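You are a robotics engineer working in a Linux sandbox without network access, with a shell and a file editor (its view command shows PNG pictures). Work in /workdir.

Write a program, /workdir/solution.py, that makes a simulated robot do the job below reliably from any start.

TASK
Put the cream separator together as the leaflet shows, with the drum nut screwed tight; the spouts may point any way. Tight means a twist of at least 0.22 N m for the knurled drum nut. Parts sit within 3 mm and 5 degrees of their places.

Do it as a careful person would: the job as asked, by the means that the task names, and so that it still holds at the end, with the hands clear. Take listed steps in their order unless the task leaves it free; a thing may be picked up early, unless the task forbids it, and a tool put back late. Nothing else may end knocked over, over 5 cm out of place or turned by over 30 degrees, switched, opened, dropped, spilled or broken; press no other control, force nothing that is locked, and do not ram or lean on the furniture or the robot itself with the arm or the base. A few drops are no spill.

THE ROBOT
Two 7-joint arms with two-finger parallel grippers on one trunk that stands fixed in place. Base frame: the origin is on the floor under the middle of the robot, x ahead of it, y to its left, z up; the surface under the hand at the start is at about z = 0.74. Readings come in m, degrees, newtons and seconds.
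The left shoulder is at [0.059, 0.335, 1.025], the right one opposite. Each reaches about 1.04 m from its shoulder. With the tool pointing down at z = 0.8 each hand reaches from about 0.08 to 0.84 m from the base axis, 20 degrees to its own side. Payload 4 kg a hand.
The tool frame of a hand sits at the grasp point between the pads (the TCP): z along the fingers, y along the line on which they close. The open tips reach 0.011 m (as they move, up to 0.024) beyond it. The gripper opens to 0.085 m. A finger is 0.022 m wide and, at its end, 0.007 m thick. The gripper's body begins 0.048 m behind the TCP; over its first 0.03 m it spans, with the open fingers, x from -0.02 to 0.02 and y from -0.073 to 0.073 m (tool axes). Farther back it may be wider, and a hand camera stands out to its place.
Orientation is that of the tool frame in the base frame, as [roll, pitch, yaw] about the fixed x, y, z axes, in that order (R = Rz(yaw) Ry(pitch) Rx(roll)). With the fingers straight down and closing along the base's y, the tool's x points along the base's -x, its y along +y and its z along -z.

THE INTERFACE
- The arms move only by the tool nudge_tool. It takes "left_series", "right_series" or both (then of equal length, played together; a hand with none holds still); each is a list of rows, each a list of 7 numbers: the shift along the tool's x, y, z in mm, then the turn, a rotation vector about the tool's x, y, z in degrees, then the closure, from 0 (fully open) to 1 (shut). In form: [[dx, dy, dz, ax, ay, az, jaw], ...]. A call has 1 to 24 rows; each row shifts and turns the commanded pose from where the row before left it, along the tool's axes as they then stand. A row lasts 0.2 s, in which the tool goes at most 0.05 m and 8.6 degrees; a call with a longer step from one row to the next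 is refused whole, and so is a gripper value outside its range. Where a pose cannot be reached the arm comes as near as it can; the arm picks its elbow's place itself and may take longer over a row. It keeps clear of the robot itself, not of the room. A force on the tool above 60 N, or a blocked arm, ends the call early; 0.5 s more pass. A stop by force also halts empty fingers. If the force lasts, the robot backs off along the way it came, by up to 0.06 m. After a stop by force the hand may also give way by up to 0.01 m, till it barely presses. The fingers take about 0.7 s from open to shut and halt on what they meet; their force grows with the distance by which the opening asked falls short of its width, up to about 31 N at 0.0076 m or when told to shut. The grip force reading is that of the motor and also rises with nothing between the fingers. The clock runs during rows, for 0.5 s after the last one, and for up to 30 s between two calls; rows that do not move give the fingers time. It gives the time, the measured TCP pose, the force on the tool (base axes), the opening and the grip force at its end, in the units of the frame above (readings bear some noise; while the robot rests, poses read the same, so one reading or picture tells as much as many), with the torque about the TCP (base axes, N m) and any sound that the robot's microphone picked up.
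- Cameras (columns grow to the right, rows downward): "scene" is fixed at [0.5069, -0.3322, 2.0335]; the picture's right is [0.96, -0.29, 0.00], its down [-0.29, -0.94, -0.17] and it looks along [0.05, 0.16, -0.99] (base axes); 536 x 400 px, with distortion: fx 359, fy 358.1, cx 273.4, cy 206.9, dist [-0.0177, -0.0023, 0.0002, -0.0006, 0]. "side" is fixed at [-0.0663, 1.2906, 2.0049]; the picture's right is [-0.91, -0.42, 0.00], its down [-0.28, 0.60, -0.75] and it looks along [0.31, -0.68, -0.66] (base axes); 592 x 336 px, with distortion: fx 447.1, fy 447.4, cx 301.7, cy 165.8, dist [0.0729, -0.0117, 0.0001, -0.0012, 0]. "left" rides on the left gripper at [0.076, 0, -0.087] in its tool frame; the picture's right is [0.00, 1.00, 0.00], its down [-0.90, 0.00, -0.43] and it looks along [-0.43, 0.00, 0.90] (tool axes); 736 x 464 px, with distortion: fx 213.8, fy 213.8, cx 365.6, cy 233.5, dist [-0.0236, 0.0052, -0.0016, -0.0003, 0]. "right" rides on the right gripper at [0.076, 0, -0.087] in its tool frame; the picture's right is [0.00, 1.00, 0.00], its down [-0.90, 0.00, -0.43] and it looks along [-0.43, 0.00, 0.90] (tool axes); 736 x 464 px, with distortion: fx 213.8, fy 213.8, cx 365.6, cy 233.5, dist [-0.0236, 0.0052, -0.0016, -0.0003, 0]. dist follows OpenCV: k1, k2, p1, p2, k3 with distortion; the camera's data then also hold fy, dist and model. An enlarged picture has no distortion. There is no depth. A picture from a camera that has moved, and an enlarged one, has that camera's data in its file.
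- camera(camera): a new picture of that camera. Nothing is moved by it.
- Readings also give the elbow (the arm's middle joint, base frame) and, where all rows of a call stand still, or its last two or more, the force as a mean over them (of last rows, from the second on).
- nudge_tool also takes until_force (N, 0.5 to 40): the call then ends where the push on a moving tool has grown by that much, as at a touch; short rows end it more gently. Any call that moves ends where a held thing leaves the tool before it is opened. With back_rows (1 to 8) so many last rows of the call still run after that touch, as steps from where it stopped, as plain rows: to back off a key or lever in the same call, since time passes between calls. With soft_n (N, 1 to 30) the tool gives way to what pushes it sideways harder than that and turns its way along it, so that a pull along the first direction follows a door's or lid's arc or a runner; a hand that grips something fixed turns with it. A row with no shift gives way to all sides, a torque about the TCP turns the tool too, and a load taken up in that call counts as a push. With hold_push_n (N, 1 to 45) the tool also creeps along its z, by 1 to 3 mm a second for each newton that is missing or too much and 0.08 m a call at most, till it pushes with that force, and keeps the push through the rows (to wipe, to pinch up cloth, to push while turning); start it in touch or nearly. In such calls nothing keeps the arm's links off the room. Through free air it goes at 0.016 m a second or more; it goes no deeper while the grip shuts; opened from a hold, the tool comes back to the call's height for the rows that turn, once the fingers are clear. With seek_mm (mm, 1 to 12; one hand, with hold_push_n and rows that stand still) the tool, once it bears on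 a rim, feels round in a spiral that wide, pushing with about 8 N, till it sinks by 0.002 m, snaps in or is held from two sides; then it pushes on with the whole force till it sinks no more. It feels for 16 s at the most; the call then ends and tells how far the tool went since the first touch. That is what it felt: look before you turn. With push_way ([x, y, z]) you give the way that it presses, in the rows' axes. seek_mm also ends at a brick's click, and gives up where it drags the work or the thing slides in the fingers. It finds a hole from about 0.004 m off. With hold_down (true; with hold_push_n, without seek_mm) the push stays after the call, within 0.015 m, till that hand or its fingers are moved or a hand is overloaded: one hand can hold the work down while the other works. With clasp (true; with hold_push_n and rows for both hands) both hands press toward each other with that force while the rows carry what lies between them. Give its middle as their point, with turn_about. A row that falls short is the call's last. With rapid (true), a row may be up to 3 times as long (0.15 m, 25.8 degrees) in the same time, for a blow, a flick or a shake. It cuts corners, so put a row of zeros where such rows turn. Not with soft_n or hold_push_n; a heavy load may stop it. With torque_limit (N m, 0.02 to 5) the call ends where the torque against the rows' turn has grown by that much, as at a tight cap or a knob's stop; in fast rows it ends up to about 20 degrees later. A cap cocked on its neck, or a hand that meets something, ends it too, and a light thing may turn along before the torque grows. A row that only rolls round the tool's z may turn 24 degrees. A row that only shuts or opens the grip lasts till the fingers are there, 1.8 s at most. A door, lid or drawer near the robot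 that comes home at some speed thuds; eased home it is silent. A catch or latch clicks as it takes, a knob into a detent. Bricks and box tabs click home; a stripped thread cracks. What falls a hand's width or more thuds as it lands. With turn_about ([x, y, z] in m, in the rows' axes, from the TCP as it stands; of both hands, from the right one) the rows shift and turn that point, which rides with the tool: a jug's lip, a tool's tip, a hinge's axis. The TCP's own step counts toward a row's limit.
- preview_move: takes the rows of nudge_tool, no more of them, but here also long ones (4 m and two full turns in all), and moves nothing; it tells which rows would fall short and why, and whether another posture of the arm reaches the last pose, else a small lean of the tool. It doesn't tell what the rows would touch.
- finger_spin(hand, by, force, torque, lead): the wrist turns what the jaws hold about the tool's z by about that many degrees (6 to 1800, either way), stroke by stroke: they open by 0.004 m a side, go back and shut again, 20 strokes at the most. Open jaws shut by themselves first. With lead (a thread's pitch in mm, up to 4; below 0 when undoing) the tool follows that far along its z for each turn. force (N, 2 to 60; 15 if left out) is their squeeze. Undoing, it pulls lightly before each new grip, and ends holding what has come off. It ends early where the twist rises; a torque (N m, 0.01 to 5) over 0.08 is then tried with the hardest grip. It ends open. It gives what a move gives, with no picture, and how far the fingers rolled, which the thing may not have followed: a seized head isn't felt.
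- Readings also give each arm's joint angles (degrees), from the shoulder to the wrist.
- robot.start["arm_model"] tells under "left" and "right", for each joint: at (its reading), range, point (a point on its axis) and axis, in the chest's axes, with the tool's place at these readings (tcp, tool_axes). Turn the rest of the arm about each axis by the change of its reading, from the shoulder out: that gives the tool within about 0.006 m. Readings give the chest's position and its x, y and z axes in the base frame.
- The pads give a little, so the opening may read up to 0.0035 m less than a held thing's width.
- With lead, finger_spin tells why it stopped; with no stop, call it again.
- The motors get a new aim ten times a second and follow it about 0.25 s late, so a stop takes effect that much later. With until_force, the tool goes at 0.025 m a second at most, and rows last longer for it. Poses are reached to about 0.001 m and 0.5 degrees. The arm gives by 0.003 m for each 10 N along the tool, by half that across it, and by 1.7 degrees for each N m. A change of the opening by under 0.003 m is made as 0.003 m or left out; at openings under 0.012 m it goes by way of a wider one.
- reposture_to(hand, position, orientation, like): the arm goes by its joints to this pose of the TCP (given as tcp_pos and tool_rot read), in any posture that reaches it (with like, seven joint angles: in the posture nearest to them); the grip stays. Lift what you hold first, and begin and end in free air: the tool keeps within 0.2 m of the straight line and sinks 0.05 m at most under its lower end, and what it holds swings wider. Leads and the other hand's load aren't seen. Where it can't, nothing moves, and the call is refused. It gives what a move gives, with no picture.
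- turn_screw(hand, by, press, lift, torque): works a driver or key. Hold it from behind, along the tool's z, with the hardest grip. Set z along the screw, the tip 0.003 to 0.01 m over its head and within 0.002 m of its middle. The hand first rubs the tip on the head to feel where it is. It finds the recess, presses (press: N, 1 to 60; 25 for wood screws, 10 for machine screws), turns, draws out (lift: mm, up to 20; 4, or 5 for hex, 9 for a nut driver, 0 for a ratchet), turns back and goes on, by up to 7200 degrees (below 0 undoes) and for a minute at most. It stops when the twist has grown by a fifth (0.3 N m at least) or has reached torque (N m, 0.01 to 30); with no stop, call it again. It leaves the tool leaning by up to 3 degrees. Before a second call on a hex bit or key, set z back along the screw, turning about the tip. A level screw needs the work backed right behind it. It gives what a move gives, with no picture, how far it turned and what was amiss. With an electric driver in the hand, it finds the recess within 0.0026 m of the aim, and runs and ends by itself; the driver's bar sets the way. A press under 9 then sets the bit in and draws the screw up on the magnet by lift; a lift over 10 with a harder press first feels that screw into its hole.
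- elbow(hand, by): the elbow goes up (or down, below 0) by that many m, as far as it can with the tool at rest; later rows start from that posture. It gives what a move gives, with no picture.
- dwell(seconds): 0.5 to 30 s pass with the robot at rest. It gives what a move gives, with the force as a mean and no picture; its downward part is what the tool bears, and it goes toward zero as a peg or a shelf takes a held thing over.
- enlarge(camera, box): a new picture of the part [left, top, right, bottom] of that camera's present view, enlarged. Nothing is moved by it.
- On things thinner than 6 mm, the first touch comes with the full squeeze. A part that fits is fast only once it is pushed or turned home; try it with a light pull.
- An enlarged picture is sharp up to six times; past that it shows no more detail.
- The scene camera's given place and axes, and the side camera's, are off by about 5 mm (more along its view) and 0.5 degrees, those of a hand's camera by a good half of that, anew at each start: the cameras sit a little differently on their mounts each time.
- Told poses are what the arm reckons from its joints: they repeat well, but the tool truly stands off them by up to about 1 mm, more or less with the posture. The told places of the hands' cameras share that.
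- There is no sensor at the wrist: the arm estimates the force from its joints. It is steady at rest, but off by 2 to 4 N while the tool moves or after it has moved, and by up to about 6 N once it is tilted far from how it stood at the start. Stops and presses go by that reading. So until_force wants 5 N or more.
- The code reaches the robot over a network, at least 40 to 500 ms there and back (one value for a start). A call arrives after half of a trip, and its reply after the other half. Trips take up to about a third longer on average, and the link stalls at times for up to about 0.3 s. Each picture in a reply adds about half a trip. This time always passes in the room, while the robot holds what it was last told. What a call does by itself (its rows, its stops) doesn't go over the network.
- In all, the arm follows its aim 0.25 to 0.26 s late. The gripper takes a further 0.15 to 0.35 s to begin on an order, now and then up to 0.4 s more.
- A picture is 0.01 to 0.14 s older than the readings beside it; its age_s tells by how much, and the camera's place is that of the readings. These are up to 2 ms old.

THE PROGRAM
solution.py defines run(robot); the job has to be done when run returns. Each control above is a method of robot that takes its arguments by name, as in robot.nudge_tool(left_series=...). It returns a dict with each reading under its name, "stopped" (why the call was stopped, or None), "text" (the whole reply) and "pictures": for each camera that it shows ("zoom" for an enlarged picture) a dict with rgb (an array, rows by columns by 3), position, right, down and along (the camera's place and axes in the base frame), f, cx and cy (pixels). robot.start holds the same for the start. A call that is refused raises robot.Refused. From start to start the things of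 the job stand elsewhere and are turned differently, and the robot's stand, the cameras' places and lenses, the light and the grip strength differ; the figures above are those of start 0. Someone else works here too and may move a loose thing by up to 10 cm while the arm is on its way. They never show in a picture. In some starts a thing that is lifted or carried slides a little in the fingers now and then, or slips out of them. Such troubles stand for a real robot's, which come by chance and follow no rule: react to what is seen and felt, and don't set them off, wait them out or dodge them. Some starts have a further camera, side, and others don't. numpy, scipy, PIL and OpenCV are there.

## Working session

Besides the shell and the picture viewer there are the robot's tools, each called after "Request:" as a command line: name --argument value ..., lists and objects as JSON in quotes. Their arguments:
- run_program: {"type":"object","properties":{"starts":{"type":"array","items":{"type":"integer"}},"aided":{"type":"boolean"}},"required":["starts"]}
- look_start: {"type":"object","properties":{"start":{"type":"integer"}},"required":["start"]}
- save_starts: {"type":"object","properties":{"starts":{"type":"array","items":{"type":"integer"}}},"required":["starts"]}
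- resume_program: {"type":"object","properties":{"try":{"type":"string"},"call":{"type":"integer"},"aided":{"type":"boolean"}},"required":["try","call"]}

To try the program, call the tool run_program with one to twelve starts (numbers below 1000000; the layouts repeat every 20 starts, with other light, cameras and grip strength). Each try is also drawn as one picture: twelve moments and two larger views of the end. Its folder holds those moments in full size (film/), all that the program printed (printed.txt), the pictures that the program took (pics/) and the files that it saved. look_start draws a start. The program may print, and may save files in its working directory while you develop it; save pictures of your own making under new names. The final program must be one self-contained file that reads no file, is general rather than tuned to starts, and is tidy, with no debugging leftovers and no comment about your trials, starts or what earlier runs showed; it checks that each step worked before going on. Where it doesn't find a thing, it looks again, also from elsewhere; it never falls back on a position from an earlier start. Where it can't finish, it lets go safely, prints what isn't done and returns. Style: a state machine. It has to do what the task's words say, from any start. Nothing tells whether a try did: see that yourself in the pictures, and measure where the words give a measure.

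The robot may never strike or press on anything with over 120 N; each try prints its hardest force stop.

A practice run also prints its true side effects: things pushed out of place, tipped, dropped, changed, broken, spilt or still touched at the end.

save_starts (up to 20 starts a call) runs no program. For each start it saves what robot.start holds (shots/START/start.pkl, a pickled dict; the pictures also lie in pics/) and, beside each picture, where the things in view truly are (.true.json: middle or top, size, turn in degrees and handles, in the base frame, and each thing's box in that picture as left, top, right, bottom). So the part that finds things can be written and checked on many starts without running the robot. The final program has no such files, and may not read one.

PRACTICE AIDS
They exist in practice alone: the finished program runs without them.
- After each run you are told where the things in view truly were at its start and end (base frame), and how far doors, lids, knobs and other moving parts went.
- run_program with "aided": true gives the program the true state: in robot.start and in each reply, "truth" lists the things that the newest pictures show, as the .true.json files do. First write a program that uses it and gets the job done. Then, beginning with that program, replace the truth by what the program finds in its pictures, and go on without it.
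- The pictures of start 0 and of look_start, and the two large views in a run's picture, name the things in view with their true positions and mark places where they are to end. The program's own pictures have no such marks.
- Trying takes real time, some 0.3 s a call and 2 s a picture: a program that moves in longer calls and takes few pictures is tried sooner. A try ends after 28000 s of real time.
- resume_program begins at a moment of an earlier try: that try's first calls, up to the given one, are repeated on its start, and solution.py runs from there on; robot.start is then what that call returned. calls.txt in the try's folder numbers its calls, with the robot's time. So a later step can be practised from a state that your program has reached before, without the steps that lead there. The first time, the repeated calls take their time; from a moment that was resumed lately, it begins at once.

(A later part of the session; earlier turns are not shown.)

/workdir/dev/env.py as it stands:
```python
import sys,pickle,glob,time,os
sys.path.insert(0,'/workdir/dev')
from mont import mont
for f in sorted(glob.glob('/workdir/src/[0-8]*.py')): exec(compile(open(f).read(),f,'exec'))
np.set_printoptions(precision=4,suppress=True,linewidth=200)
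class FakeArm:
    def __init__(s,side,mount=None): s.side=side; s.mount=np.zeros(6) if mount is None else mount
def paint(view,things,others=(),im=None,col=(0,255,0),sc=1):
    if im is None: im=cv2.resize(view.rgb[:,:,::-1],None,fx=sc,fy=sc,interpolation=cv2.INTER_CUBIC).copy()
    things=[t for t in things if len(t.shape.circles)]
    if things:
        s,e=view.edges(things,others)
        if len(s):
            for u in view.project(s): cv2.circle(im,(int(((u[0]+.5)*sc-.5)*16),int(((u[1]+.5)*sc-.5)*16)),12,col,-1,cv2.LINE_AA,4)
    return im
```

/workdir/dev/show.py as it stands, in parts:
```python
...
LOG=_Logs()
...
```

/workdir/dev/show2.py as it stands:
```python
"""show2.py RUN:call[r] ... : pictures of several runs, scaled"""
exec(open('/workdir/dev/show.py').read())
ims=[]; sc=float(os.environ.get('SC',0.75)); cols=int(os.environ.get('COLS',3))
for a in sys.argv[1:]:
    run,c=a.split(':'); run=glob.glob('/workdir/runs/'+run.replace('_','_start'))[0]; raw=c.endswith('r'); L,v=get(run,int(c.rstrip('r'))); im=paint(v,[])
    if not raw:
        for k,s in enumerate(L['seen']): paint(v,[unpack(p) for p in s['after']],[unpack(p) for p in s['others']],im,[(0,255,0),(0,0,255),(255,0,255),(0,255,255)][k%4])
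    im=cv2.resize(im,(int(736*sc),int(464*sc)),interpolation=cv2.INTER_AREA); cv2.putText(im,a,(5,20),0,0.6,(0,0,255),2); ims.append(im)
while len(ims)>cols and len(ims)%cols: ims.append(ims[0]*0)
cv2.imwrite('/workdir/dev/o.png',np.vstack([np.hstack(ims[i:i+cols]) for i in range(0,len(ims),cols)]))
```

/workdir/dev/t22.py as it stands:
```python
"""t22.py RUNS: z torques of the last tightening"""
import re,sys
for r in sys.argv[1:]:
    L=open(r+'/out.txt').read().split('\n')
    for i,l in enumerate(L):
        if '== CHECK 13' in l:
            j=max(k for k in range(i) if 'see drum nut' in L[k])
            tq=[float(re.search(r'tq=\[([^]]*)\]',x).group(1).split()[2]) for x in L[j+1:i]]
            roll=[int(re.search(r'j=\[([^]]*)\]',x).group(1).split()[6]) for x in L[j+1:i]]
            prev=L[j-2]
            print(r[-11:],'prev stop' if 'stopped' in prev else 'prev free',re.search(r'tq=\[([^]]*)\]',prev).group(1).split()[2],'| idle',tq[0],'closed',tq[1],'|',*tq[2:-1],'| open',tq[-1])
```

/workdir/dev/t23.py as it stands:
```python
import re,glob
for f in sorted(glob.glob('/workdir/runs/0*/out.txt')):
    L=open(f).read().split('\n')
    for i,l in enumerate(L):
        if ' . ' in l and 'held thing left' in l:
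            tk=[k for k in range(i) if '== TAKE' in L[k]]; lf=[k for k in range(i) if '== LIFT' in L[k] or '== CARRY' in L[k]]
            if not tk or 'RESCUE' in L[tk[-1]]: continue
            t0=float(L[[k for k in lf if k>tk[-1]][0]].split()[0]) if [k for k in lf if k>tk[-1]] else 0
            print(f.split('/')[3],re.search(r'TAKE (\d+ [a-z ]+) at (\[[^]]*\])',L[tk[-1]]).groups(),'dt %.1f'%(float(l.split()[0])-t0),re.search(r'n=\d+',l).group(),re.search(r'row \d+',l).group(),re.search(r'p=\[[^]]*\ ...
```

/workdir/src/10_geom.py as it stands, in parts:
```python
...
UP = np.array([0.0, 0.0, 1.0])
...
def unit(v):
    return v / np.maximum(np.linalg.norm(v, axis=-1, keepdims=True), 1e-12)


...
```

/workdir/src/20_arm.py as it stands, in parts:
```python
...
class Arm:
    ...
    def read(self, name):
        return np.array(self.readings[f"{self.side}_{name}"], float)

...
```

View /workdir/runs/044_start125/film.png

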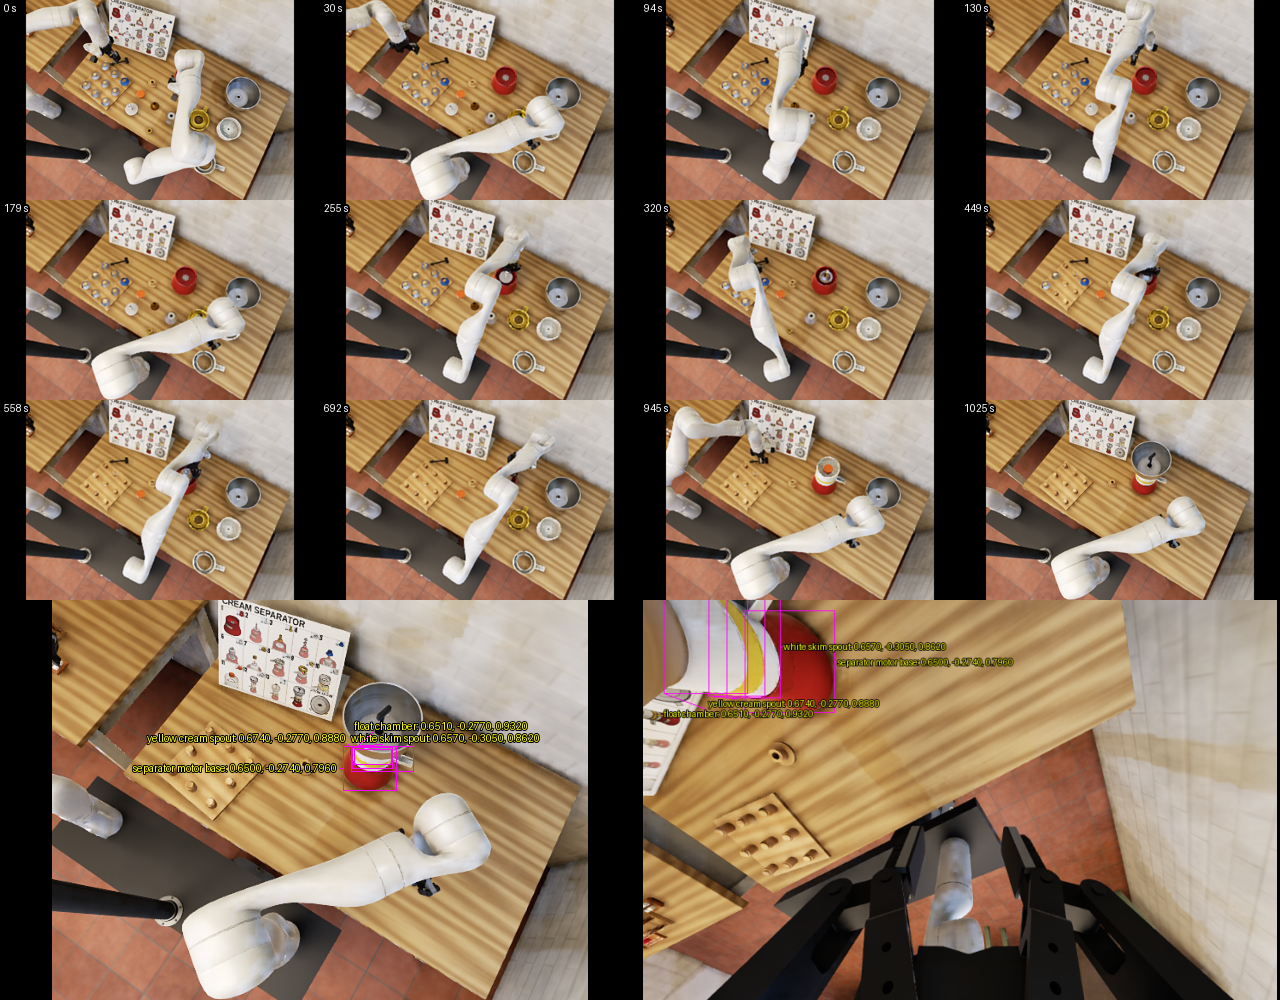

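```bash
cd /workdir && python3 dev/t22.py runs/044_*; python3 dev/t23.py | tail -5; cat > dev/t41.py <<'E'
"""offsets of the wide parts at CHECK, in the frame of the hand (radial toward the hand, tangential)"""
exec(open('/workdir/dev/show.py').read())
for run in sorted(sum([glob.glob('/workdir/runs/%s_*'%a) for a in sys.argv[1:]],[])):
    S=LOG[run]['snaps']; out=[]
    for (n,s),(n2,s2) in zip(S,S[1:]):
        if n=='CHECK' and len(s2['stack'])==len(s['stack'])+1 and len(s['stack']) in (14,15,16,18):
            st=s2['stack']; k=len(st)-1; g={14:0,15:14,16:15,18:16}[k]
            v=[v for v in LOG[run]['views'] if s['calls']<v['call']<=s2['calls']][0]
            tp=v['tool'][0]; r=unit((tp-st[k][1])*[1,1,0]); t=np.cross(UP,r); e=(st[k][1]-st[g][1])*1e3
            out.append('%s r%+.1f t%+.1f'%(st[k][0][:5],e@r,e@t))
    st=S[-1][1]['stack']
    print(run[-12:],' | '.join(out),'|| abs',[np.round((st[k][1]-st[0][1])[:2]*1e3,1).tolist() for k in (14,15,16,17,18,19) if k<len(st)])
E
python3 dev/t41.py 044 040
```

```text
44_start116 prev stop -0.07 | idle -0.12 closed -0.1 | -0.04 0.0 0.09 0.01 -0.06 0.07 0.22 0.5 0.57 | open 0.08
44_start117 prev stop -0.18 | idle -0.1 closed -0.09 | -0.08 0.12 0.0 0.1 0.1 0.07 0.04 -0.11 -0.19 0.07 0.25 0.54 | open -0.09
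44_start118 prev stop 0.13 | idle -0.09 closed -0.09 | -0.03 0.04 0.29 0.13 0.06 0.0 0.01 0.26 0.54 0.6 | open 0.0
44_start119 prev stop 0.12 | idle -0.14 closed -0.14 | -0.11 -0.11 0.2 0.32 0.45 0.54 | open -0.04
44_start120 prev stop 0.09 | idle 0.16 closed 0.01 | 0.07 0.07 0.53 0.51 | open 0.1
44_start121 prev stop 0.05 | idle 0.03 closed 0.04 | 0.58 0.47 | open 0.01
44_start122 prev stop 0.1 | idle 0.17 closed 0.01 | 0.29 0.34 0.18 -0.07 -0.1 -0.17 -0.15 0.04 0.08 0.59 0.53 | open -0.03
44_start123 prev stop -0.03 | idle -0.12 closed -0.04 | -0.02 0.04 0.31 0.46 0.45 | open 0.03
44_start124 prev stop 0.02 | idle 0.07 closed 0.03 | 0.21 0.27 0.27 0.17 0.09 0.01 0.24 0.42 0.37 0.45 0.52 0.64 | open 0.04
44_start125 prev stop -0.23 | idle -0.02 closed 0.0 | 0.38 0.38 | open 0.02
44_start126 prev stop -0.07 | idle -0.11 closed -0.13 | 0.0 0.02 0.11 0.02 -0.02 0.35 0.44 0.49 | open 0.0
44_start127 prev stop -0.08 | idle -0.19 closed -0.16 | -0.07 -0.08 0.15 0.19 0.19 0.19 0.18 0.09 0.08 -0.01 -0.04 0.05 -0.06 -0.06 -0.14 -0.15 -0.08 0.13 0.32 0.38 | open -0.2
040_start105 ('8 cone disc', '[289.38 167.17 763.  ]') dt 7.5 n=9 row 1 p=[ 516.8 -206.2  898.4] 
040_start109 ('6 cone disc', '[436.81 242.26 763.  ]') dt 6.5 n=24 row 20 p=[448.6 -71.1 876.1] 
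040_start111 ('16 float chamber', '[ 582.88 -450.21  740.  ]') dt 2.9 n=20 row 5 p=[ 544.2 -333.   847.8] 
040_start114 ('1 drum base', '[285.61 -72.11 740.  ]') dt 3.6 n=15 row 7 p=[363.  -98.6 889.2] 
040_start114 ('13 drum nut', '[ 282.85 -319.21  740.  ]') dt 3.7 n=16 row 6 p=[ 325.4 -271.9  819.8] 
040_start104 skim  r-1.2 t+0.2 | cream r-0.6 t+0.7 | float r-0.1 t+0.3 | bowl r+0.1 t-0.0 || abs [[0.2, 1.2], [-0.0, 0.3], [0.3, 0.3], [0.6, -0.5], [0.3, 0.5], [0.3, -0.9]]
040_start105  || abs []
040_start106 skim  r-0.8 t+0.4 | cream r-0.2 t+0.2 | float r+0.1 t+0.0 | bowl r-0.1 t+0.1 || abs [[0.7, 0.6], [0.9, 0.7], [0.8, 0.8], [0.4, 0.6], [0.9, 0.9], [-0.2, 1.7]]
040_start107 skim  r-0.2 t+0.5 | cream r-0.3 t+0.1 | float r+0.1 t-0.1 | bowl r+0.8 t-0.6 || abs [[0.5, 0.2], [0.6, 0.5], [0.5, 0.4], [0.4, 0.4], [0.6, 1.4], [0.8, 1.5]]
040_start108 skim  r-0.6 t-0.5 | cream r+0.2 t+0.3 | float r-0.0 t+0.2 | bowl r-1.3 t+1.2 || abs [[-0.2, -0.8], [-0.6, -0.7], [-0.8, -0.7], [-2.4, -0.5], [-1.5, -2.3], [-1.2, -1.3]]
040_start109  || abs []
040_start110 skim  r-0.8 t+0.0 | cream r-0.2 t+0.2 | float r-0.0 t-0.4 | bowl r+0.7 t+0.4 || abs [[-0.6, -0.6], [-0.5, -0.3], [-0.1, -0.3], [-0.4, -0.9], [-0.6, 0.3], [-1.6, 0.9]]
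040_start111 skim  r-0.8 t-0.1 | cream r-0.2 t-0.2 | float r-0.3 t+0.2 | bowl r-0.5 t+0.2 || abs [[-0.5, 0.7], [-0.7, 0.7], [-0.6, 1.0], [-0.5, 1.4], [-0.4, 0.5], [-0.2, 2.3]]
040_start112 skim  r-0.7 t+0.2 | cream r+0.2 t+0.3 | float r-0.2 t+0.4 | bowl r-0.4 t-1.2 || abs [[-0.3, -0.7], [-0.5, -0.5], [-0.1, -0.4], [-0.7, -0.1], [1.1, -0.5], [0.8, -2.1]]
040_start113 skim  r-0.9 t+0.1 | cream r+0.1 t-0.3 | float r+0.2 t-0.0 | bowl r-0.0 t-0.4 || abs [[0.1, 0.9], [0.4, 1.0], [0.4, 1.2], [0.4, 0.6], [0.7, 1.3], [0.9, 2.3]]
040_start114  || abs []
040_start115 skim  r-0.6 t-0.3 | cream r-0.5 t-0.1 | float r+0.2 t+0.0 | bowl r+0.4 t+0.3 || abs [[0.5, 0.5], [0.9, 0.7], [0.8, 0.5], [0.6, 0.3], [0.9, 0.1], [-0.4, -1.6]]
044_start116 skim  r-0.2 t-0.1 | cream r+0.2 t-0.4 | float r+0.1 t+0.0 | bowl r+0.2 t-0.3 || abs [[0.1, -0.2], [-0.3, -0.5], [-0.3, -0.5], [-0.5, -0.5], [0.0, -0.3], [0.5, 0.3]]
044_start117 skim  r-0.6 t-0.0 | cream r+0.3 t+0.3 | float r+0.2 t-0.0 | bowl r-0.9 t-0.4 || abs [[-0.2, 0.6], [-0.6, 0.7], [-0.6, 0.9], [-1.0, 1.3], [0.1, 0.2], [-0.5, 1.7]]
044_start118 skim  r-1.4 t+0.6 | cream r-1.0 t-0.3 | float r+0.7 t+0.2 | bowl r-0.7 t+0.1 || abs [[1.4, -0.6], [0.9, 0.3], [0.5, 0.9], [0.1, 0.6], [0.7, 1.6], [-0.7, 2.4]]
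044_start119 skim  r-1.6 t+0.0 | cream r+0.2 t-0.4 | float r-0.1 t-0.3 | bowl r-0.7 t-0.1 || abs [[0.6, 1.5], [0.8, 1.9], [0.5, 2.1], [-0.1, 1.7], [1.1, 1.7], [1.4, 3.1]]
044_start120 skim  r-1.3 t-0.0 | cream r+0.7 t-0.3 | float r-0.0 t-0.0 | bowl r-0.9 t+0.2 || abs [[-0.2, 1.3], [-0.0, 0.5], [-0.0, 0.5], [0.2, 0.8], [0.1, 1.4], [-1.7, 1.0]]
044_start121 skim  r-0.5 t-0.3 | cream r-0.4 t-0.5 | float r-0.2 t-0.4 | bowl r-0.7 t+0.2 || abs [[-0.0, -0.6], [-0.6, -0.4], [-0.2, -0.5], [-0.5, -0.5], [-0.0, -1.1], [-1.8, -2.0]]
044_start122 skim  r-0.9 t-0.1 | cream r-0.7 t+0.0 | float r+0.1 t-0.1 | bowl r-0.6 t+0.0 || abs [[-0.4, 0.8], [-0.4, 1.5], [-0.3, 1.7], [-0.6, 1.3], [0.0, 1.2], [0.1, -0.3]]
044_start123 skim  r-1.5 t+0.2 | cream r-0.2 t+0.3 | float r+0.1 t+0.0 | bowl r+0.9 t-1.0 || abs [[0.4, 1.4], [0.1, 1.3], [0.0, 1.4], [0.1, 1.8], [0.6, 2.7], [0.5, 1.3]]
044_start124 skim  r-0.8 t+0.7 | cream r-0.5 t-0.1 | float r+0.3 t-0.2 | bowl r-0.8 t-1.2 || abs [[0.8, 0.6], [1.2, 0.3], [0.9, 0.1], [1.6, 0.0], [2.3, -0.2], [2.2, -1.3]]
044_start125 skim  r+1.2 t+1.8 | cream r-0.5 t+0.3 | float r+0.0 t-0.1 | bowl r-0.4 t-0.5 || abs [[1.4, -1.6], [1.8, -1.2], [1.9, -1.2], [1.3, -1.7], [2.5, -1.2], [2.7, -2.2]]
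044_start126 skim  r-0.8 t+0.1 | cream r-0.2 t-1.0 | float r+0.1 t+0.4 | bowl r+0.2 t+1.3 || abs [[0.5, 0.7], [1.2, 1.3], [0.8, 1.3], [-0.3, 1.4], [2.0, 0.7], [0.6, 1.5]]
044_start127 skim  r-0.1 t-0.2 | cream r+0.1 t-0.1 | float r-0.1 t+0.1 | bowl r-0.1 t+0.7 || abs [[-0.2, 0.2], [-0.3, 0.1], [-0.2, 0.2], [-0.9, -0.0], [0.5, 0.2], [0.8, 1.4]]
```

```bash
cd /workdir && cat src/20_arm.py; cat dev/v.sh
```

```text
# ---------------------------------------------------------------- the arms

UPPER_ARM, FOREARM, WRIST_TO_TCP = 0.4208, 0.3143, 0.3095
FULL_OPENING = 0.085
CAMERA_PLACE = np.array([0.0763, 0.0, -0.0867])
CAMERA_AXES = np.array([[0.0, 1.0, 0.0], [-0.9026, 0.0, -0.4305], [-0.4305, 0.0, 0.9026]])


def tip_reach(opening):
    """How far the finger tips reach beyond the TCP."""
    return np.sqrt(0.057 ** 2 - (opening / 2 - 0.006) ** 2) - 0.033


def hand_boxes(opening):
    """Boxes, in the tool frame, round the pads, the gripper's front, and all that is behind it."""
    half, tip = opening / 2 / MM, tip_reach(opening) / MM

    def both_sides(*boxes):
        return [((x0, min(s * y0, s * y1), z0), (x1, max(s * y0, s * y1), z1))
                for (x0, y0, z0), (x1, y1, z1) in boxes for s in (1, -1)]

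    pads = both_sides(((-11, half, tip - 7), (11, half + 7, tip)),
                      ((-11, half, tip - 38), (11, half + 13, tip - 7)))
    front = both_sides(((-14, half + 2, tip - 48), (14, half + 22, tip - 38)),
                       ((-19, half, tip - 68), (19, half + 32, tip - 48)))
    front.append(((-20, -40, -70), (20, 40, -48)))
    back = [((-20, -70, -95), (20, 70, -62)), ((-38, -38, -150), (38, 38, -84)),
            ((-55, -20, -120), (-38, 20, -84)), ((38, -13, -120), (98, 13, -83)),
            ((38, -45, -165), (78, 45, -136))]
    return [np.array(boxes) * MM for boxes in (pads, front, back)]


def hand_touches(points, opening, margin):
    """Whether any of some points, given in the tool frame, comes within a margin of the hand."""
    points = np.reshape(points, (-1, 3))
    return any(((points > low - margin) & (points < high + margin)).all(axis=1).any()
               for low, high in np.vstack(hand_boxes(opening)))


@lru_cache(maxsize=64)
def hand_points(opening):
    """Points on the pads, and points on the rest of the hand and the wrist."""
    pads, front, back = hand_boxes(opening)
    wrist = [ring(0.04 if z > -0.26 else 0.055, z, 12)[0] for z in np.arange(-0.36, -0.15, 0.02)]
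    return (np.vstack([box_points(*box, 0.007) for box in pads]),
            np.vstack([box_points(*box, 0.015) for box in (*front, *back)] + wrist))


def line(start, end, step=0.045, angle=8.0):
    """Evenly spaced poses from start (left out) to end."""
    (p0, a0), (p1, a1) = start, end
    rotation = turn_vector(a0.T @ a1)
    count = int(np.ceil(max(np.linalg.norm(p1 - p0) / step, np.linalg.norm(rotation) / angle, 1e-6)))
    share = np.arange(1, count + 1)[:, None] / count
    return list(zip(p0 + share * (p1 - p0), a0 @ turn(share * rotation)))


class Arm:
    """One arm: its readings, what it can reach, and its moves."""

    def __init__(self, robot, readings, side):
        self.robot, self.readings, self.side = robot, readings, side
        self.outward = 1.0 if side == "left" else -1.0
        model = robot.start["arm_model"][side]
        self.shoulder = np.add(model["point"][1], robot.start["chest position"])
        self.opening, self.load = FULL_OPENING, None
        self.mount, self.offset, self.wood = np.zeros(6), np.zeros(3), None
        self.lens = robot.start["pictures"][side]

    def read(self, name):
        return np.array(self.readings[f"{self.side}_{name}"], float)

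    @property
    def place(self):
        return self.read("tcp_pos") + self.offset

    @property
    def axes(self):
        return Rotation.from_euler("xyz", self.read("tool_rot"), degrees=True).as_matrix()

    @property
    def width(self):
        return float(self.read("grip_width"))

    @property
    def held(self):
        """The load, as a thing in the base frame."""
        return self.load.carried(self.place, self.axes)

    @property
    def flipped(self):
        """Whether the shoulder has gone over backward, where it soon meets a limit."""
        _, pitch, roll = self.read("joint angles")[:3]
        return pitch < 0 and abs(roll) > 50

    def body(self, load):
        """Points on the hand and on a load in it, in the tool frame; a load sags beside the fingers."""
        points = [*hand_points(self.opening), *hand_points(self.width)]
        if load:
            probe = load.to_base(load.shape.probe)
            points += [probe, probe + 0.09 * abs(probe[:, 1:2]) * UP]
        return np.vstack(points)

    def limbs(self, wrist):
        """The elbow's axis and the forearm's direction for places of the wrist, with the elbow up."""
        reach = np.linalg.norm(wrist - self.shoulder, axis=-1, keepdims=True)
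        out = (wrist - self.shoulder) / reach
        hinge = unit(np.cross(UP, out))
        run = (UPPER_ARM ** 2 - FOREARM ** 2 + reach ** 2) / (2 * reach)
        rise = np.sqrt(np.maximum(UPPER_ARM ** 2 - run ** 2, 0.0))
        return hinge, unit((reach - run) * out - rise * np.cross(out, hinge))

    def posture(self, place, axes):
        """The wrist's place and its three angles at poses of the tool."""
        along = axes[..., 2]
        wrist = place - WRIST_TO_TCP * along
        hinge, forearm = self.limbs(wrist)
        pivot = unit(np.cross(forearm, along))
        bend = np.degrees(np.arccos(np.clip((forearm * along).sum(-1), -1, 1)))
        return wrist, signed_angle(hinge, pivot, forearm), bend, signed_angle(-pivot, axes[..., 1], along)

    def poses(self, wrists, angles):
        """The tool's poses at places and angles of the wrist."""
        def turned(vectors, about, by):
            return (turn(about * by[:, None]) @ vectors[..., None])[..., 0]

        hinge, forearm = self.limbs(wrists)
        pivot = turned(hinge, forearm, angles[:, 0])
        along = turned(forearm, pivot, angles[:, 1])
        across = turned(-pivot, along, angles[:, 2])
        return wrists + WRIST_TO_TCP * along, np.stack([np.cross(across, along), across, along], axis=-1)

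    def forearm(self, place, axes):
        """Points on the middle line of the forearm."""
        wrist = place - WRIST_TO_TCP * axes[..., 2]
        return wrist[..., None, :] - np.linspace(0, FOREARM, 8)[:, None] * self.limbs(wrist)[1][..., None, :]

    def ease(self, place, axes):
        """Room that poses leave to the arm's limits: below 0 none, from 1 on plenty."""
        wrist, twist, bend, roll = self.posture(place, axes)
        reach = np.linalg.norm(wrist - self.shoulder, axis=-1)
        return np.min([(0.728 - reach) / 0.035, (reach - 0.27) / 0.06, (113 - bend) / 12,
                       (bend - 14) / 20, (125 - abs(twist)) / 40, (160 - abs(roll)) / 50,
                       (wrist[..., 0] - 0.17) / 0.08], axis=0)

    def row(self, shift=(0, 0, 0), rotation=(0, 0, 0)):
        closure = np.clip(1 - self.opening / FULL_OPENING, 0, 1)
        return [float(v) for v in (*np.divide(shift, MM), *rotation, closure)]

    def rows(self, poses):
        p0, a0, rows = self.place, self.axes, []
        for p1, a1 in poses:
            rows.append(self.row(a0.T @ (p1 - p0), turn_vector(a0.T @ a1)))
            p0, a0 = p1, a1
        return rows

    def call(self, control, **arguments):
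        reply = getattr(self.robot, control)(**arguments)
        self.readings.update(reply)
        return reply

    def play(self, rows, **options):
        """Runs rows; returns why they were stopped, or None."""
        for first in range(0, len(rows), 24):
            series = {f"{self.side}_series": rows[first:first + 24]}
            stopped = self.call("nudge_tool", **series, **options)["stopped"]
            if stopped:
                return stopped
        return None

    def move(self, *waypoints, step=0.045, **options):
        """Goes through (place, axes) waypoints; returns why it was stopped, or None."""
        poses, last = [], (self.place, self.axes)
        for waypoint in waypoints:
            poses += line(last, waypoint, step)
            last = waypoint
        return self.play(self.rows(poses), **options)

    def grip(self, opening):
        self.opening = opening
        self.play([self.row()])

    def let_go(self, opening):
        self.load = None
        self.grip(opening)

    def is_at(self, place, axes, distance, angle):
        return (np.linalg.norm(place - self.place) < distance
                and np.linalg.norm(turn_vector(self.axes.T @ axes)) < angle)

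    def repose(self, place, axes):
        """Goes to a pose by the joints, in the posture with the elbow up."""
        wrist, twist, bend, roll = self.posture(place, axes)
        span = wrist - self.shoulder
        reach = np.linalg.norm(span)
        raised = np.arccos(np.clip((UPPER_ARM ** 2 + reach ** 2 - FOREARM ** 2) / (2 * UPPER_ARM * reach), -1, 1))
        flexed = np.arccos(np.clip((reach ** 2 - UPPER_ARM ** 2 - FOREARM ** 2) / (2 * UPPER_ARM * FOREARM), -1, 1))
        like = [-self.outward * heading_of(span), np.degrees(np.arccos(span[2] / reach) - raised), 0.0,
                np.degrees(flexed), self.outward * twist, bend, self.outward * roll]
        self.call("reposture_to", hand=self.side, position=place.tolist(), like=[float(a) for a in like],
                  orientation=Rotation.from_matrix(axes).as_euler("xyz", degrees=True).tolist())

    def look(self, points=None):
        """An enlarged view that takes in some points, or else all that lies ahead of the fingers."""
        size = np.array(self.lens["rgb"].shape[1::-1])
        if points is None:
            box = [0.213 * size[0], 0, 0.787 * size[0], 0.574 * size[1]]
        else:
            seen = ((points - self.place) @ self.axes - CAMERA_PLACE) @ CAMERA_AXES.T
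            pixels = self.lens["f"] * seen[:, :2] / np.maximum(seen[:, 2:], 0.02)
            pixels = np.clip(pixels + [self.lens["cx"], self.lens["cy"]], 0, size)
            low, high = pixels.min(axis=0), pixels.max(axis=0)
            finest = max(0.26 * MM * self.lens["f"] / np.median(seen[:, 2]), 1 / 4.5)
            half = size / 2 * min(max(*(high - low + 24) / size, finest), 1.0)
            middle = np.clip((low + high) / 2, half, size - half)
            box = [*(middle - half), *(middle + half)]
        picture = self.robot.enlarge(camera=self.side, box=[int(round(v)) for v in box])["pictures"]["zoom"]
        # The picture's own pose is newer than the readings, and the one that sightings refer to.
        axes = np.array([picture[name] for name in ("right", "down", "along")]).T @ CAMERA_AXES
        self.readings[f"{self.side}_tool_rot"] = Rotation.from_matrix(axes).as_euler("xyz", degrees=True)
        self.offset += picture["position"] - self.axes @ CAMERA_PLACE - self.place
        pads, front, _ = hand_boxes(self.width)
        return View(picture, self, [self.place + box_points(low - MM, high + MM, 1.0) @ self.axes.T
                                    for low, high in (*pads, *front)])

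    def swivel(self):
        """How far the elbow has swung from its highest place."""
        out = unit(self.place - WRIST_TO_TCP * self.axes[:, 2] - self.shoulder)
        elbow = self.read("elbow") - self.shoulder
        top, elbow = UP - out * out[2], elbow - out * (out @ elbow)
        return float(signed_angle(top, elbow, out))


#!/bin/bash
# v.sh RUN [from [to]] : compact log
awk -v a="${2:-0}" -v b="${3:-99999}" '{n=$2; sub("#","",n); if ($2 !~ /^#/ || (n+0>=a && n+0<=b)) print}' /workdir/runs/$1/out.txt | sed "s/nudge_tool //; s/stopped in row \([0-9]*\) (.*hand): the force on the tool changed.*/TOUCH\1/; s/{'until_force': \([0-9]*\).0}/U\1/; s/  */ /g; s/\[ /[/g; s/ \]/]/g; s/ tq=\[[^]]*\]//" | cut -c1-260
```

```bash
cd /workdir && grep -n "== TAKE 1[4-9]" runs/044_start123/out.txt | cut -c1-160; bash dev/v.sh 044_start123 405 470 | cut -c1-200
```

```text
466: 673.1 #349 == TAKE 14 skim spout at [ 377.25 -566.66  740.  ] tilt 0 right cost 1.31 lean 0 take -8 w5 h29 put -5
491: 702.1 #365 == TAKE 15 cream spout at [ 846.05 -575.8   740.  ] tilt 0 right cost 0.96 lean 30 take -17 w5 h28 put -15
516: 729.2 #381 == TAKE 16 float chamber at [ 592.38 -643.56  740.  ] tilt 0 right cost 0.06 lean 0 take -5 w5 h61 put -5
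539: 754.5 #395 == TAKE 17 float at [ 827.4  -136.78  740.  ] tilt 0 right cost 1.61 lean 20 take 15 w52 h14 put 15
563: 777.2 #409 == TAKE 18 tap at [ 670.27 -105.82  752.92] tilt 93 right cost 4.82 lean 0 take 76 w8 h88 RESCUE spot [ 715.63 -341.65  752.92]
589: 833.5 #427 == TAKE 18 bowl at [ 862.38 -320.58  740.  ] tilt 0 right cost 0.42 lean 20 take 20 w5 h89 put 20
626: 871.4 #452 == TAKE 19 tap at [ 715.63 -341.65  752.92] tilt 93 right cost 1.52 lean 45 take 75 w42 h112 put -95
 773.1 #405 see float 1 sup 0.94 n 48 [0.17 -0.06 -0.1 0.16 0.7 0.05]
 773.1 #405 see float chamber 17 sup 0.90 n 98 [-0.15 0.08 -0.65 0. 0. 0.]
 774.9 #406 . r n=3 U8 p=[609.1 -204.5 962.] f=[-1.9 -0.1 -0.5] w=51.5 j=[11 26 -1 92 0 43 2] 
 776.2 #407 . r n=1 p=[609. -204.5 961.9] f=[-1.9 0. -0.4] w=62.4 j=[11 26 -1 92 0 43 2] 
 776.2 #407 == CHECK 17 
 777.2 #408 . r n=2 p=[608.1 -204.4 997.] f=[-2.6 0.6 -0.9] w=62.4 j=[11 24 -2 88 0 49 2] 
 777.2 #409 see float chamber 17 sup 0.79 n 112 [0.16 -0.47 -0.79 0. 0. 0.]
 777.2 #409 see float 1 sup 0.94 n 64 [0.23 0.45 0.02 0.01 -1.04 0.]
 777.2 #409 == CHOOSE 18 
 777.2 #409 cpu 9
 777.2 #409 == TAKE 18 tap at [670.27 -105.82 752.92] tilt 93 right cost 4.82 lean 0 take 76 w8 h88 RESCUE spot [715.63 -341.65 752.92]
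 791.2 #410 . r n=18 p=[691.4 -19.8 802.6] f=[0.2 0.1 1.] w=22.4 j=[24 70 -11 30 11 80 47] 
 791.2 #411 see tap 1 sup 0.77 n 115 [0.52 -1.1 0.26 0. 0. 0.24]
 793.4 #412 . r n=3 U8 p=[693. -20.4 780.9] f=[-1.7 -0.4 -1.9] w=22.4 j=[23 72 -11 31 11 78 47] 
 793.4 #413 see tap 1 sup 0.89 n 102 [0.12 0.56 0.5 0. 0. -0.06]
 795.3 #414 . r n=3 U8 p=[692.2 -20.7 765.7] f=[-1.8 -0.7 -0.2] w=22.4 j=[23 73 -11 32 11 76 47] 
 795.3 #415 see tap 1 sup 0.80 n 70 [0.09 -0.1 0.29 0. 0. -0.09]
 796.8 #416 . r n=1 p=[692.3 -20.6 766.1] f=[-1.9 -0.7 0.] w=8.8 j=[23 73 -11 32 11 76 47] 
 796.8 #416 == LIFT 18 
 798.2 #417 . r n=4 p=[692.7 -20.5 777.9] f=[-0.9 -0.9 -0.7] w=8.8 j=[23 72 -11 32 11 77 47] 
 798.2 #417 == LAY 18 right cost 4.8 spot [715.63 -341.65 752.92] tool z [0. -0. -1.]
 798.2 #417 == RECOVER 18 
 798.2 #417 TROUBLE 1 the right arm has no clear way
 798.2 #418 see tap 1 sup 0.79 n 41 [0.14 -0.49 -0.4 -0.08 0.23 -0.49]
 805.3 #419 . r n=4 p=[692.7 -20.7 808.3] f=[-1.5 -0.6 -0.7] w=8.8 j=[24 70 -11 30 10 81 48] 
 805.3 #419 == LIFT 18 
 806.9 #420 . r n=4 p=[692.6 -20.8 820.3] f=[-1.1 -0.4 -0.9] w=8.8 j=[24 70 -11 29 10 82 48] 
 806.9 #420 == LAY 18 right cost 4.8 spot [715.63 -341.65 752.92] tool z [0. -0. -1.]
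 815.2 #421 . r n=24 p=[431.4 -68.9 1007.2] f=[-0.2 -0.9 1.2] w=8.8 j=[11 46 -8 64 -29 106 -28] 
 820.6 #422 . r n=24 p=[717.4 -377.7 994.4] f=[-1.8 0.2 -0.9] w=8.8 j=[1 48 23 44 -22 85 -82] 
 822.1 #423 . r n=4 p=[692.5 -425.2 923.3] f=[-0.9 -0.8 0.9] w=8.8 j=[1 52 26 50 -20 81 -86] 
 822.1 #424 see tap 1 sup 0.90 n 43 [-0.05 0.11 -0.22 -0.79 1.33 0.02]
 830.7 #425 . r n=17 U8 p=[692.7 -424.4 766.1] f=[-2.8 1.1 3.9] w=8.8 j=[0 61 22 60 -24 62 -82] 
 832.3 #426 . r n=1 p=[692.6 -424.4 765.9] f=[-1.7 1.1 -0.6] w=22.4 j=[0 61 22 61 -24 62 -82] 
 833.5 #427 . r n=2 p=[692.5 -424.6 798.7] f=[-1.2 -0.7 -0.6] w=22.4 j=[0 59 23 60 -23 65 -83] 
 833.5 #427 == CHOOSE 18 
 833.5 #427 == TAKE 18 bowl at [862.38 -320.58 740.] tilt 0 right cost 0.42 lean 20 take 20 w5 h89 put 20
 839.3 #428 . r n=19 p=[826.6 -228.2 883.4] f=[-0.3 0.4 -1.7] w=25.2 j=[4 59 -3 43 -3 58 16] 
 839.3 #429 see bowl 1 sup 0.89 n 133 [-0.15 1.66 0.09 0. 0. 0.]
 842.4 #430 . r n=5 U8 p=[826.5 -226.9 836.6] f=[-0.1 0.8 0.5] w=25.2 j=[4 62 -3 45 -3 53 16] 
 842.4 #431 see bowl 1 sup 0.82 n 104 [0.03 -0.15 -0.01 0. 0. 0.]
 844.1 #432 . r n=1 p=[827.3 -228.1 839.8] f=[-1.7 0.1 1.9] w=2.9 j=[5 62 -2 46 -2 53 15] 
 844.1 #432 == LIFT 18 
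 845.5 #433 . r n=4 p=[826.2 -227.7 847.5] f=[-1.8 1. -2.3] w=2.3 j=[4 62 -3 45 -3 55 16] 
 845.5 #433 == CARRY 18 
 850.8 #434 . r n=22 p=[612.9 -202.4 1084.] f=[-0.8 1.6 -2.9] w=2.3 j=[9 21 -4 77 -1 62 8] 
 850.8 #435 see bowl 1 sup 0.79 n 104 [0.53 -2.14 0.22 4.47 -0.16 0.81]
 850.8 #435 see float 18 sup 0.89 n 77 [-2.4 -4.54 0.2 0. 0. 0.]
 853.1 #436 . r n=6 p=[573.5 -119.2 1092.] f=[-1.8 1.2 -2.5] w=2.3 j=[23 19 -4 78 8 63 -8] 
 853.1 #436 == FIT 18 
 853.1 #437 see bowl 1 sup 0.79 n 104 [0.04 -0.19 -0.19 0.03 0.05 0.08]
 853.1 #437 see float 18 sup 0.00 n 0 [0. 0. 0. 0. 0. 0.]
 855.4 #438 . r n=4 U8 p=[573.9 -118.7 1068.7] f=[-1.4 0.5 -2.] w=2.3 j=[23 20 -4 81 9 60 -9] 
 855.4 #439 see bowl 1 sup 0.82 n 108 [0.04 -0.04 -0.15 0.01 0.05 0.03]
 855.4 #439 see float 18 sup 0.00 n 0 [0. 0. 0. 0. 0. 0.]
 858.1 #440 . r n=10 U8 p=[573.4 -118.4 1063.3] f=[-2.6 0. -0.8] w=2.3 j=[24 20 -3 83 10 58 -10] TOUCH8
 858.1 #441 see bowl 1 sup 0.82 n 108 [-0.02 -0.04 -0.01 -0.21 0.07 -0.03]
 858.1 #441 see float 18 sup 0.00 n 0 [0. 0. 0. 0. 0. 0.]
 859.7 #442 . r n=3 p=[574. -117.6 1062.9] f=[-2.8 2.1 3.9] w=2.3 j=[24 20 -3 83 10 58 -10] 
 861.0 #443 . r n=3 p=[563. -124.6 1061.4] f=[0.3 0.2 2.] w=2.3 j=[20 18 -6 86 7 55 0] 
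 862.2 #444 . r n=3 p=[572.4 -119.4 1062.] f=[-5. -0.4 4.4] w=2.3 j=[23 20 -4 83 9 58 -9] 
 863.5 #445 . r n=3 p=[585. -114.6 1061.9] f=[-3.7 0.3 2.3] w=2.3 j=[27 23 -1 79 11 61 -18] 
 864.8 #446 . r n=3 p=[574. -118.7 1057.9] f=[0.4 2.5 -3.5] w=2.3 j=[23 20 -4 83 9 58 -9] 
 866.2 #447 . r n=3 p=[573.2 -119. 1061.3] f=[-0.4 1.5 -3.9] w=2.3 j=[23 20 -4 82 9 58 -9] 
 868.7 #448 . r n=8 U10 p=[573.4 -117.6 1056.9] f=[-0.7 2.8 -2.4] w=2.3 j=[23 20 -4 83 9 57 -9] TOUCH8
 868.7 #449 see bowl 1 sup 0.85 n 111 [-0. 0.01 0.09 0.12 0.48 0.02]
 868.7 #449 see float 18 sup 0.00 n 0 [0. 0. 0. 0. 0. 0.]
 870.3 #450 . r n=1 p=[573.3 -118.8 1056.5] f=[-0.9 2.7 -0.3] w=14.8 j=[23 20 -4 83 9 57 -9] 
 870.3 #450 == CHECK 18 
 871.4 #451 . r n=2 p=[573.4 -118.9 1092.1] f=[-1.7 1.2 -1.5] w=14.8 j=[23 19 -4 78 9 63 -8] 
 871.4 #452 see float 18 sup 0.00 n 0 [0. 0. 0. 0. 0. 0.]
 871.4 #452 see bowl 1 sup 0.86 n 126 [1.95 1.44 0.87 0.02 0.17 0.]
 871.4 #452 == CHOOSE 19 
 871.4 #452 == TAKE 19 tap at [715.63 -341.65 752.92] tilt 93 right cost 1.52 lean 45 take 75 w42 h112 put -95
 878.2 #453 . r n=24 p=[611.6 -371.4 966.2] f=[-2.4 0.5 -0.2] w=60.3 j=[-28 39 -15 73 -20 72 79] 
 881.0 #454 . r n=10 p=[683.4 -458.3 795.] f=[-1.1 1.6 -1.6] w=60.3 j=[-40 71 -24 52 -21 72 113] 
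 881.0 #455 see tap 1 sup 0.79 n 120 [-0.89 1.65 0.92 0. 0. -0.32]
 883.7 #456 . r n=5 U8 p=[683.9 -454.4 764.5] f=[-2.3 0.9 0.1] w=60.3 j=[-39 74 -23 52 -22 70 115] 
 883.7 #457 see tap 1 sup 0.81 n 122 [-0. 0.03 1.06 0. 0. 0.07]
 885.7 #458 . r n=1 p=[683.9 -454.5 765.] f=[-2.2 0.9 0.2] w=43.9 j=[-39 74 -23 52 -22 70 115] 
 885.7 #458 == LIFT 19 
 887.2 #459 . r n=4 p=[683.8 -454.7 777.1] f=[-2.1 0.4 -1.2] w=43.9 j=[-39 72 -23 52 -22 71 114] 
 887.2 #459 == CARRY 19 
 892.9 #460 . r n=24 p=[737.1 -363. 1161.2] f=[-2.7 0.2 -1.6] w=43.9 j=[-26 42 -10 43 -39 82 10] 
 896.8 #461 . r n=16 p=[610.6 -226.7 1117.4] f=[-1.8 -1.5 -0.2] w=43.9 j=[-15 34 -2 66 -47 89 -78] 
 896.8 #461 == FIT 19 
 896.8 #462 see tap 1 sup 0.76 n 106 [0.96 -0.51 1.26 -0.01 -0.14 0.18]
 896.8 #462 see bowl 19 sup 0.58 n 93 [1.32 -3.82 -0.28 0. 0. 0.]
 898.6 #463 . r n=4 U8 p=[610.9 -230.4 1109.7] f=[-2.6 -1. -1.3] w=43.9 j=[-15 34 -2 66 -46 88 -77] 
 898.6 #464 see tap 1 sup 0.81 n 110 [-0.09 -0. 0.19 0.04 0.02 0.04]
 898.6 #464 see bowl 19 sup 0.57 n 92 [0.25 -0.61 -0.34 0. 0. 0.]
 902.0 #465 . r n=11 U8 p=[611.3 -229.5 1086.] f=[-0.9 3.5 3.9] w=43.9 j=[-15 35 -2 70 -47 86 -73] 
 903.7 #466 . r n=1 p=[611.4 -229.8 1085.9] f=[-1.9 1.3 -0.8] w=52.8 j=[-16 35 -2 70 -47 86 -73] 
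 903.7 #466 == CHECK 19 
 904.7 #467 . r n=2 p=[611.6 -230. 1118.2] f=[-0.9 0.8 0.] w=52.8 j=[-15 34 -2 65 -47 90 -78] 
 904.7 #468 see bowl 19 sup 0.88 n 123 [0.81 1.76 -0.74 0. 0. 0.]
 904.7 #468 see tap 1 sup 0.84 n 114 [0.26 0.24 -0.42 0.05 -0.09 0.]
 904.7 #468 == CHOOSE 20 
 904.7 #468 == FINISH 20 
 909.6 #469 . r n=18 p=[330.3 -499.6 1132.] f=[0.7 -0.8 -0.7] w=52.8 j=[-29 1 3 90 0 90 2] 
```

View /workdir/start0/pics/000_scene.png

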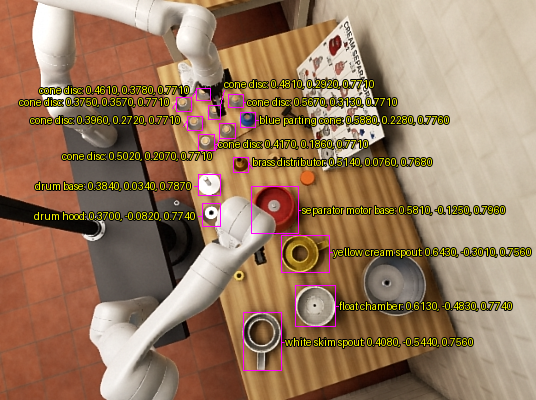

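```bash
cd /workdir && for r in runs/044_* runs/040_*; do awk '/== CARRY 18/{f=1} /== CHECK 18/{g=1} f&&/see float 18/&&!/sup 0.00/{s=s" | "$2" "$7" n"$9" "$10" "$11" "$12" "$13} /== FIT 18/{s=s" FIT"} f&&!g&&/ \. nudge/{n++} g&&/see bowl 1 /{print FILENAME, s, "calls", n, "CHECK", $10,$11,$12,$13; exit}' $r/out.txt; done | cut -c6-220; SC=0.9 COLS=2 python3 dev/show2.py 044_123:435 044_123:437
```

```text
044_start116/out.txt  | #411 0.69 n139 [-0.49 -0.01 0.45 0. FIT | #413 1.00 n14 [-0.67 -1.61 0.01 0. | #415 1.00 n14 [-0.61 -1.56 0.01 0. calls 6 CHECK [0.24 0.15 0.3 0.27
044_start117/out.txt  | #388 0.77 n94 [-0.21 0.47 0.26 0. FIT calls 6 CHECK [ 0.51 -0.94 0.83
044_start118/out.txt  FIT calls 5 CHECK [ 0.16 1.05 0.63
044_start119/out.txt  | #374 0.79 n144 [-0.6 0.16 0.47 0. FIT | #376 1.00 n42 [ 0.37 -0.34 -0.05 | #378 1.00 n25 [ 0.24 0.06 -0. calls 5 CHECK [ 0.7 -0.41 0.57
044_start120/out.txt  | #442 0.83 n43 [-0.93 -0.2 0. 0. FIT calls 6 CHECK [ 0.13 0.99 0.64
044_start121/out.txt  | #438 0.62 n130 [-0.51 0.93 0.49 0. FIT | #440 0.69 n37 [ 0.22 -0.59 -0.03 | #442 0.67 n28 [-0.8 -0.25 -0.01 0. calls 5 CHECK [ 0.5 -0.8 1.08
044_start122/out.txt  | #439 0.74 n94 [-0.15 0.2 0.29 0. FIT calls 5 CHECK [ 0.31 -0.55 0.82
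044_start123/out.txt  | #435 0.89 n77 [-2.4 -4.54 0.2 0. FIT calls 12 CHECK [1.95 1.44 0.87 0.02
044_start124/out.txt  | #428 0.62 n58 [-0.45 0.34 0.2 0. FIT calls 6 CHECK [ 1.51 -0.16 0.99
044_start125/out.txt  | #481 0.72 n130 [-0.13 0.28 0.88 0. FIT | #483 0.79 n38 [ 1.28 -0.25 -0.04 | #485 0.66 n19 [ 0.28 -0.35 -0. calls 5 CHECK [ 0.59 -0.34 1.22
044_start126/out.txt  FIT calls 5 CHECK [ 1.42 -0.19 0.45
044_start127/out.txt  | #438 0.79 n83 [-0.04 -0.03 0.31 0. FIT calls 6 CHECK [ 0.6 -0.07 0.62
040_start104/out.txt  | #420 0.66 n61 [-0.55 0.17 0.24 0. FIT calls 6 CHECK [-0.21 -0.03 0.97 0.29
040_start106/out.txt  FIT calls 5 CHECK [ 0.16 0.47 -0.05
040_start107/out.txt  | #409 0.74 n73 [-0.36 0.46 0.13 0. FIT calls 6 CHECK [0.14 0.95 1.03 0.12
040_start108/out.txt  | #454 0.69 n136 [-0.25 0.68 0.41 0. FIT | #456 0.78 n46 [ 2.47 4.34 -0.12 | #458 0.72 n31 [-0.2 0.79 -0.02 0. | #460 0.42 n13 [ 0.09 0.53 -0.01 | #471 0.73 n168 [ 0.14 -0.49 0.53 FIT | #473 0.
040_start110/out.txt  | #418 0.98 n40 [-0.93 0.39 -0.01 0. FIT calls 6 CHECK [-0.75 0.62 0.52 0.1
040_start111/out.txt  | #419 0.65 n124 [0.6 1.17 0.47 0. FIT | #421 0.98 n50 [ 0.05 -0.68 -0.14 | #423 1.00 n28 [-0.66 -0.46 -0.01 0. calls 5 CHECK [ 0.14 -0.6 0.55
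040_start112/out.txt  | #417 0.72 n73 [-0.12 0.46 0.29 0. FIT calls 6 CHECK [ 1.13 -0.37 1.01
040_start113/out.txt  | #439 0.82 n137 [-0.14 0.34 0.64 0. FIT | #441 1.00 n8 [-0.75 -1.14 0.01 0. calls 5 CHECK [ 0.33 0.16 0.65
040_start115/out.txt  | #447 0.81 n87 [-0.09 -0.09 0.24 0. FIT calls 8 CHECK [ 0.46 -0.29 0.7
```

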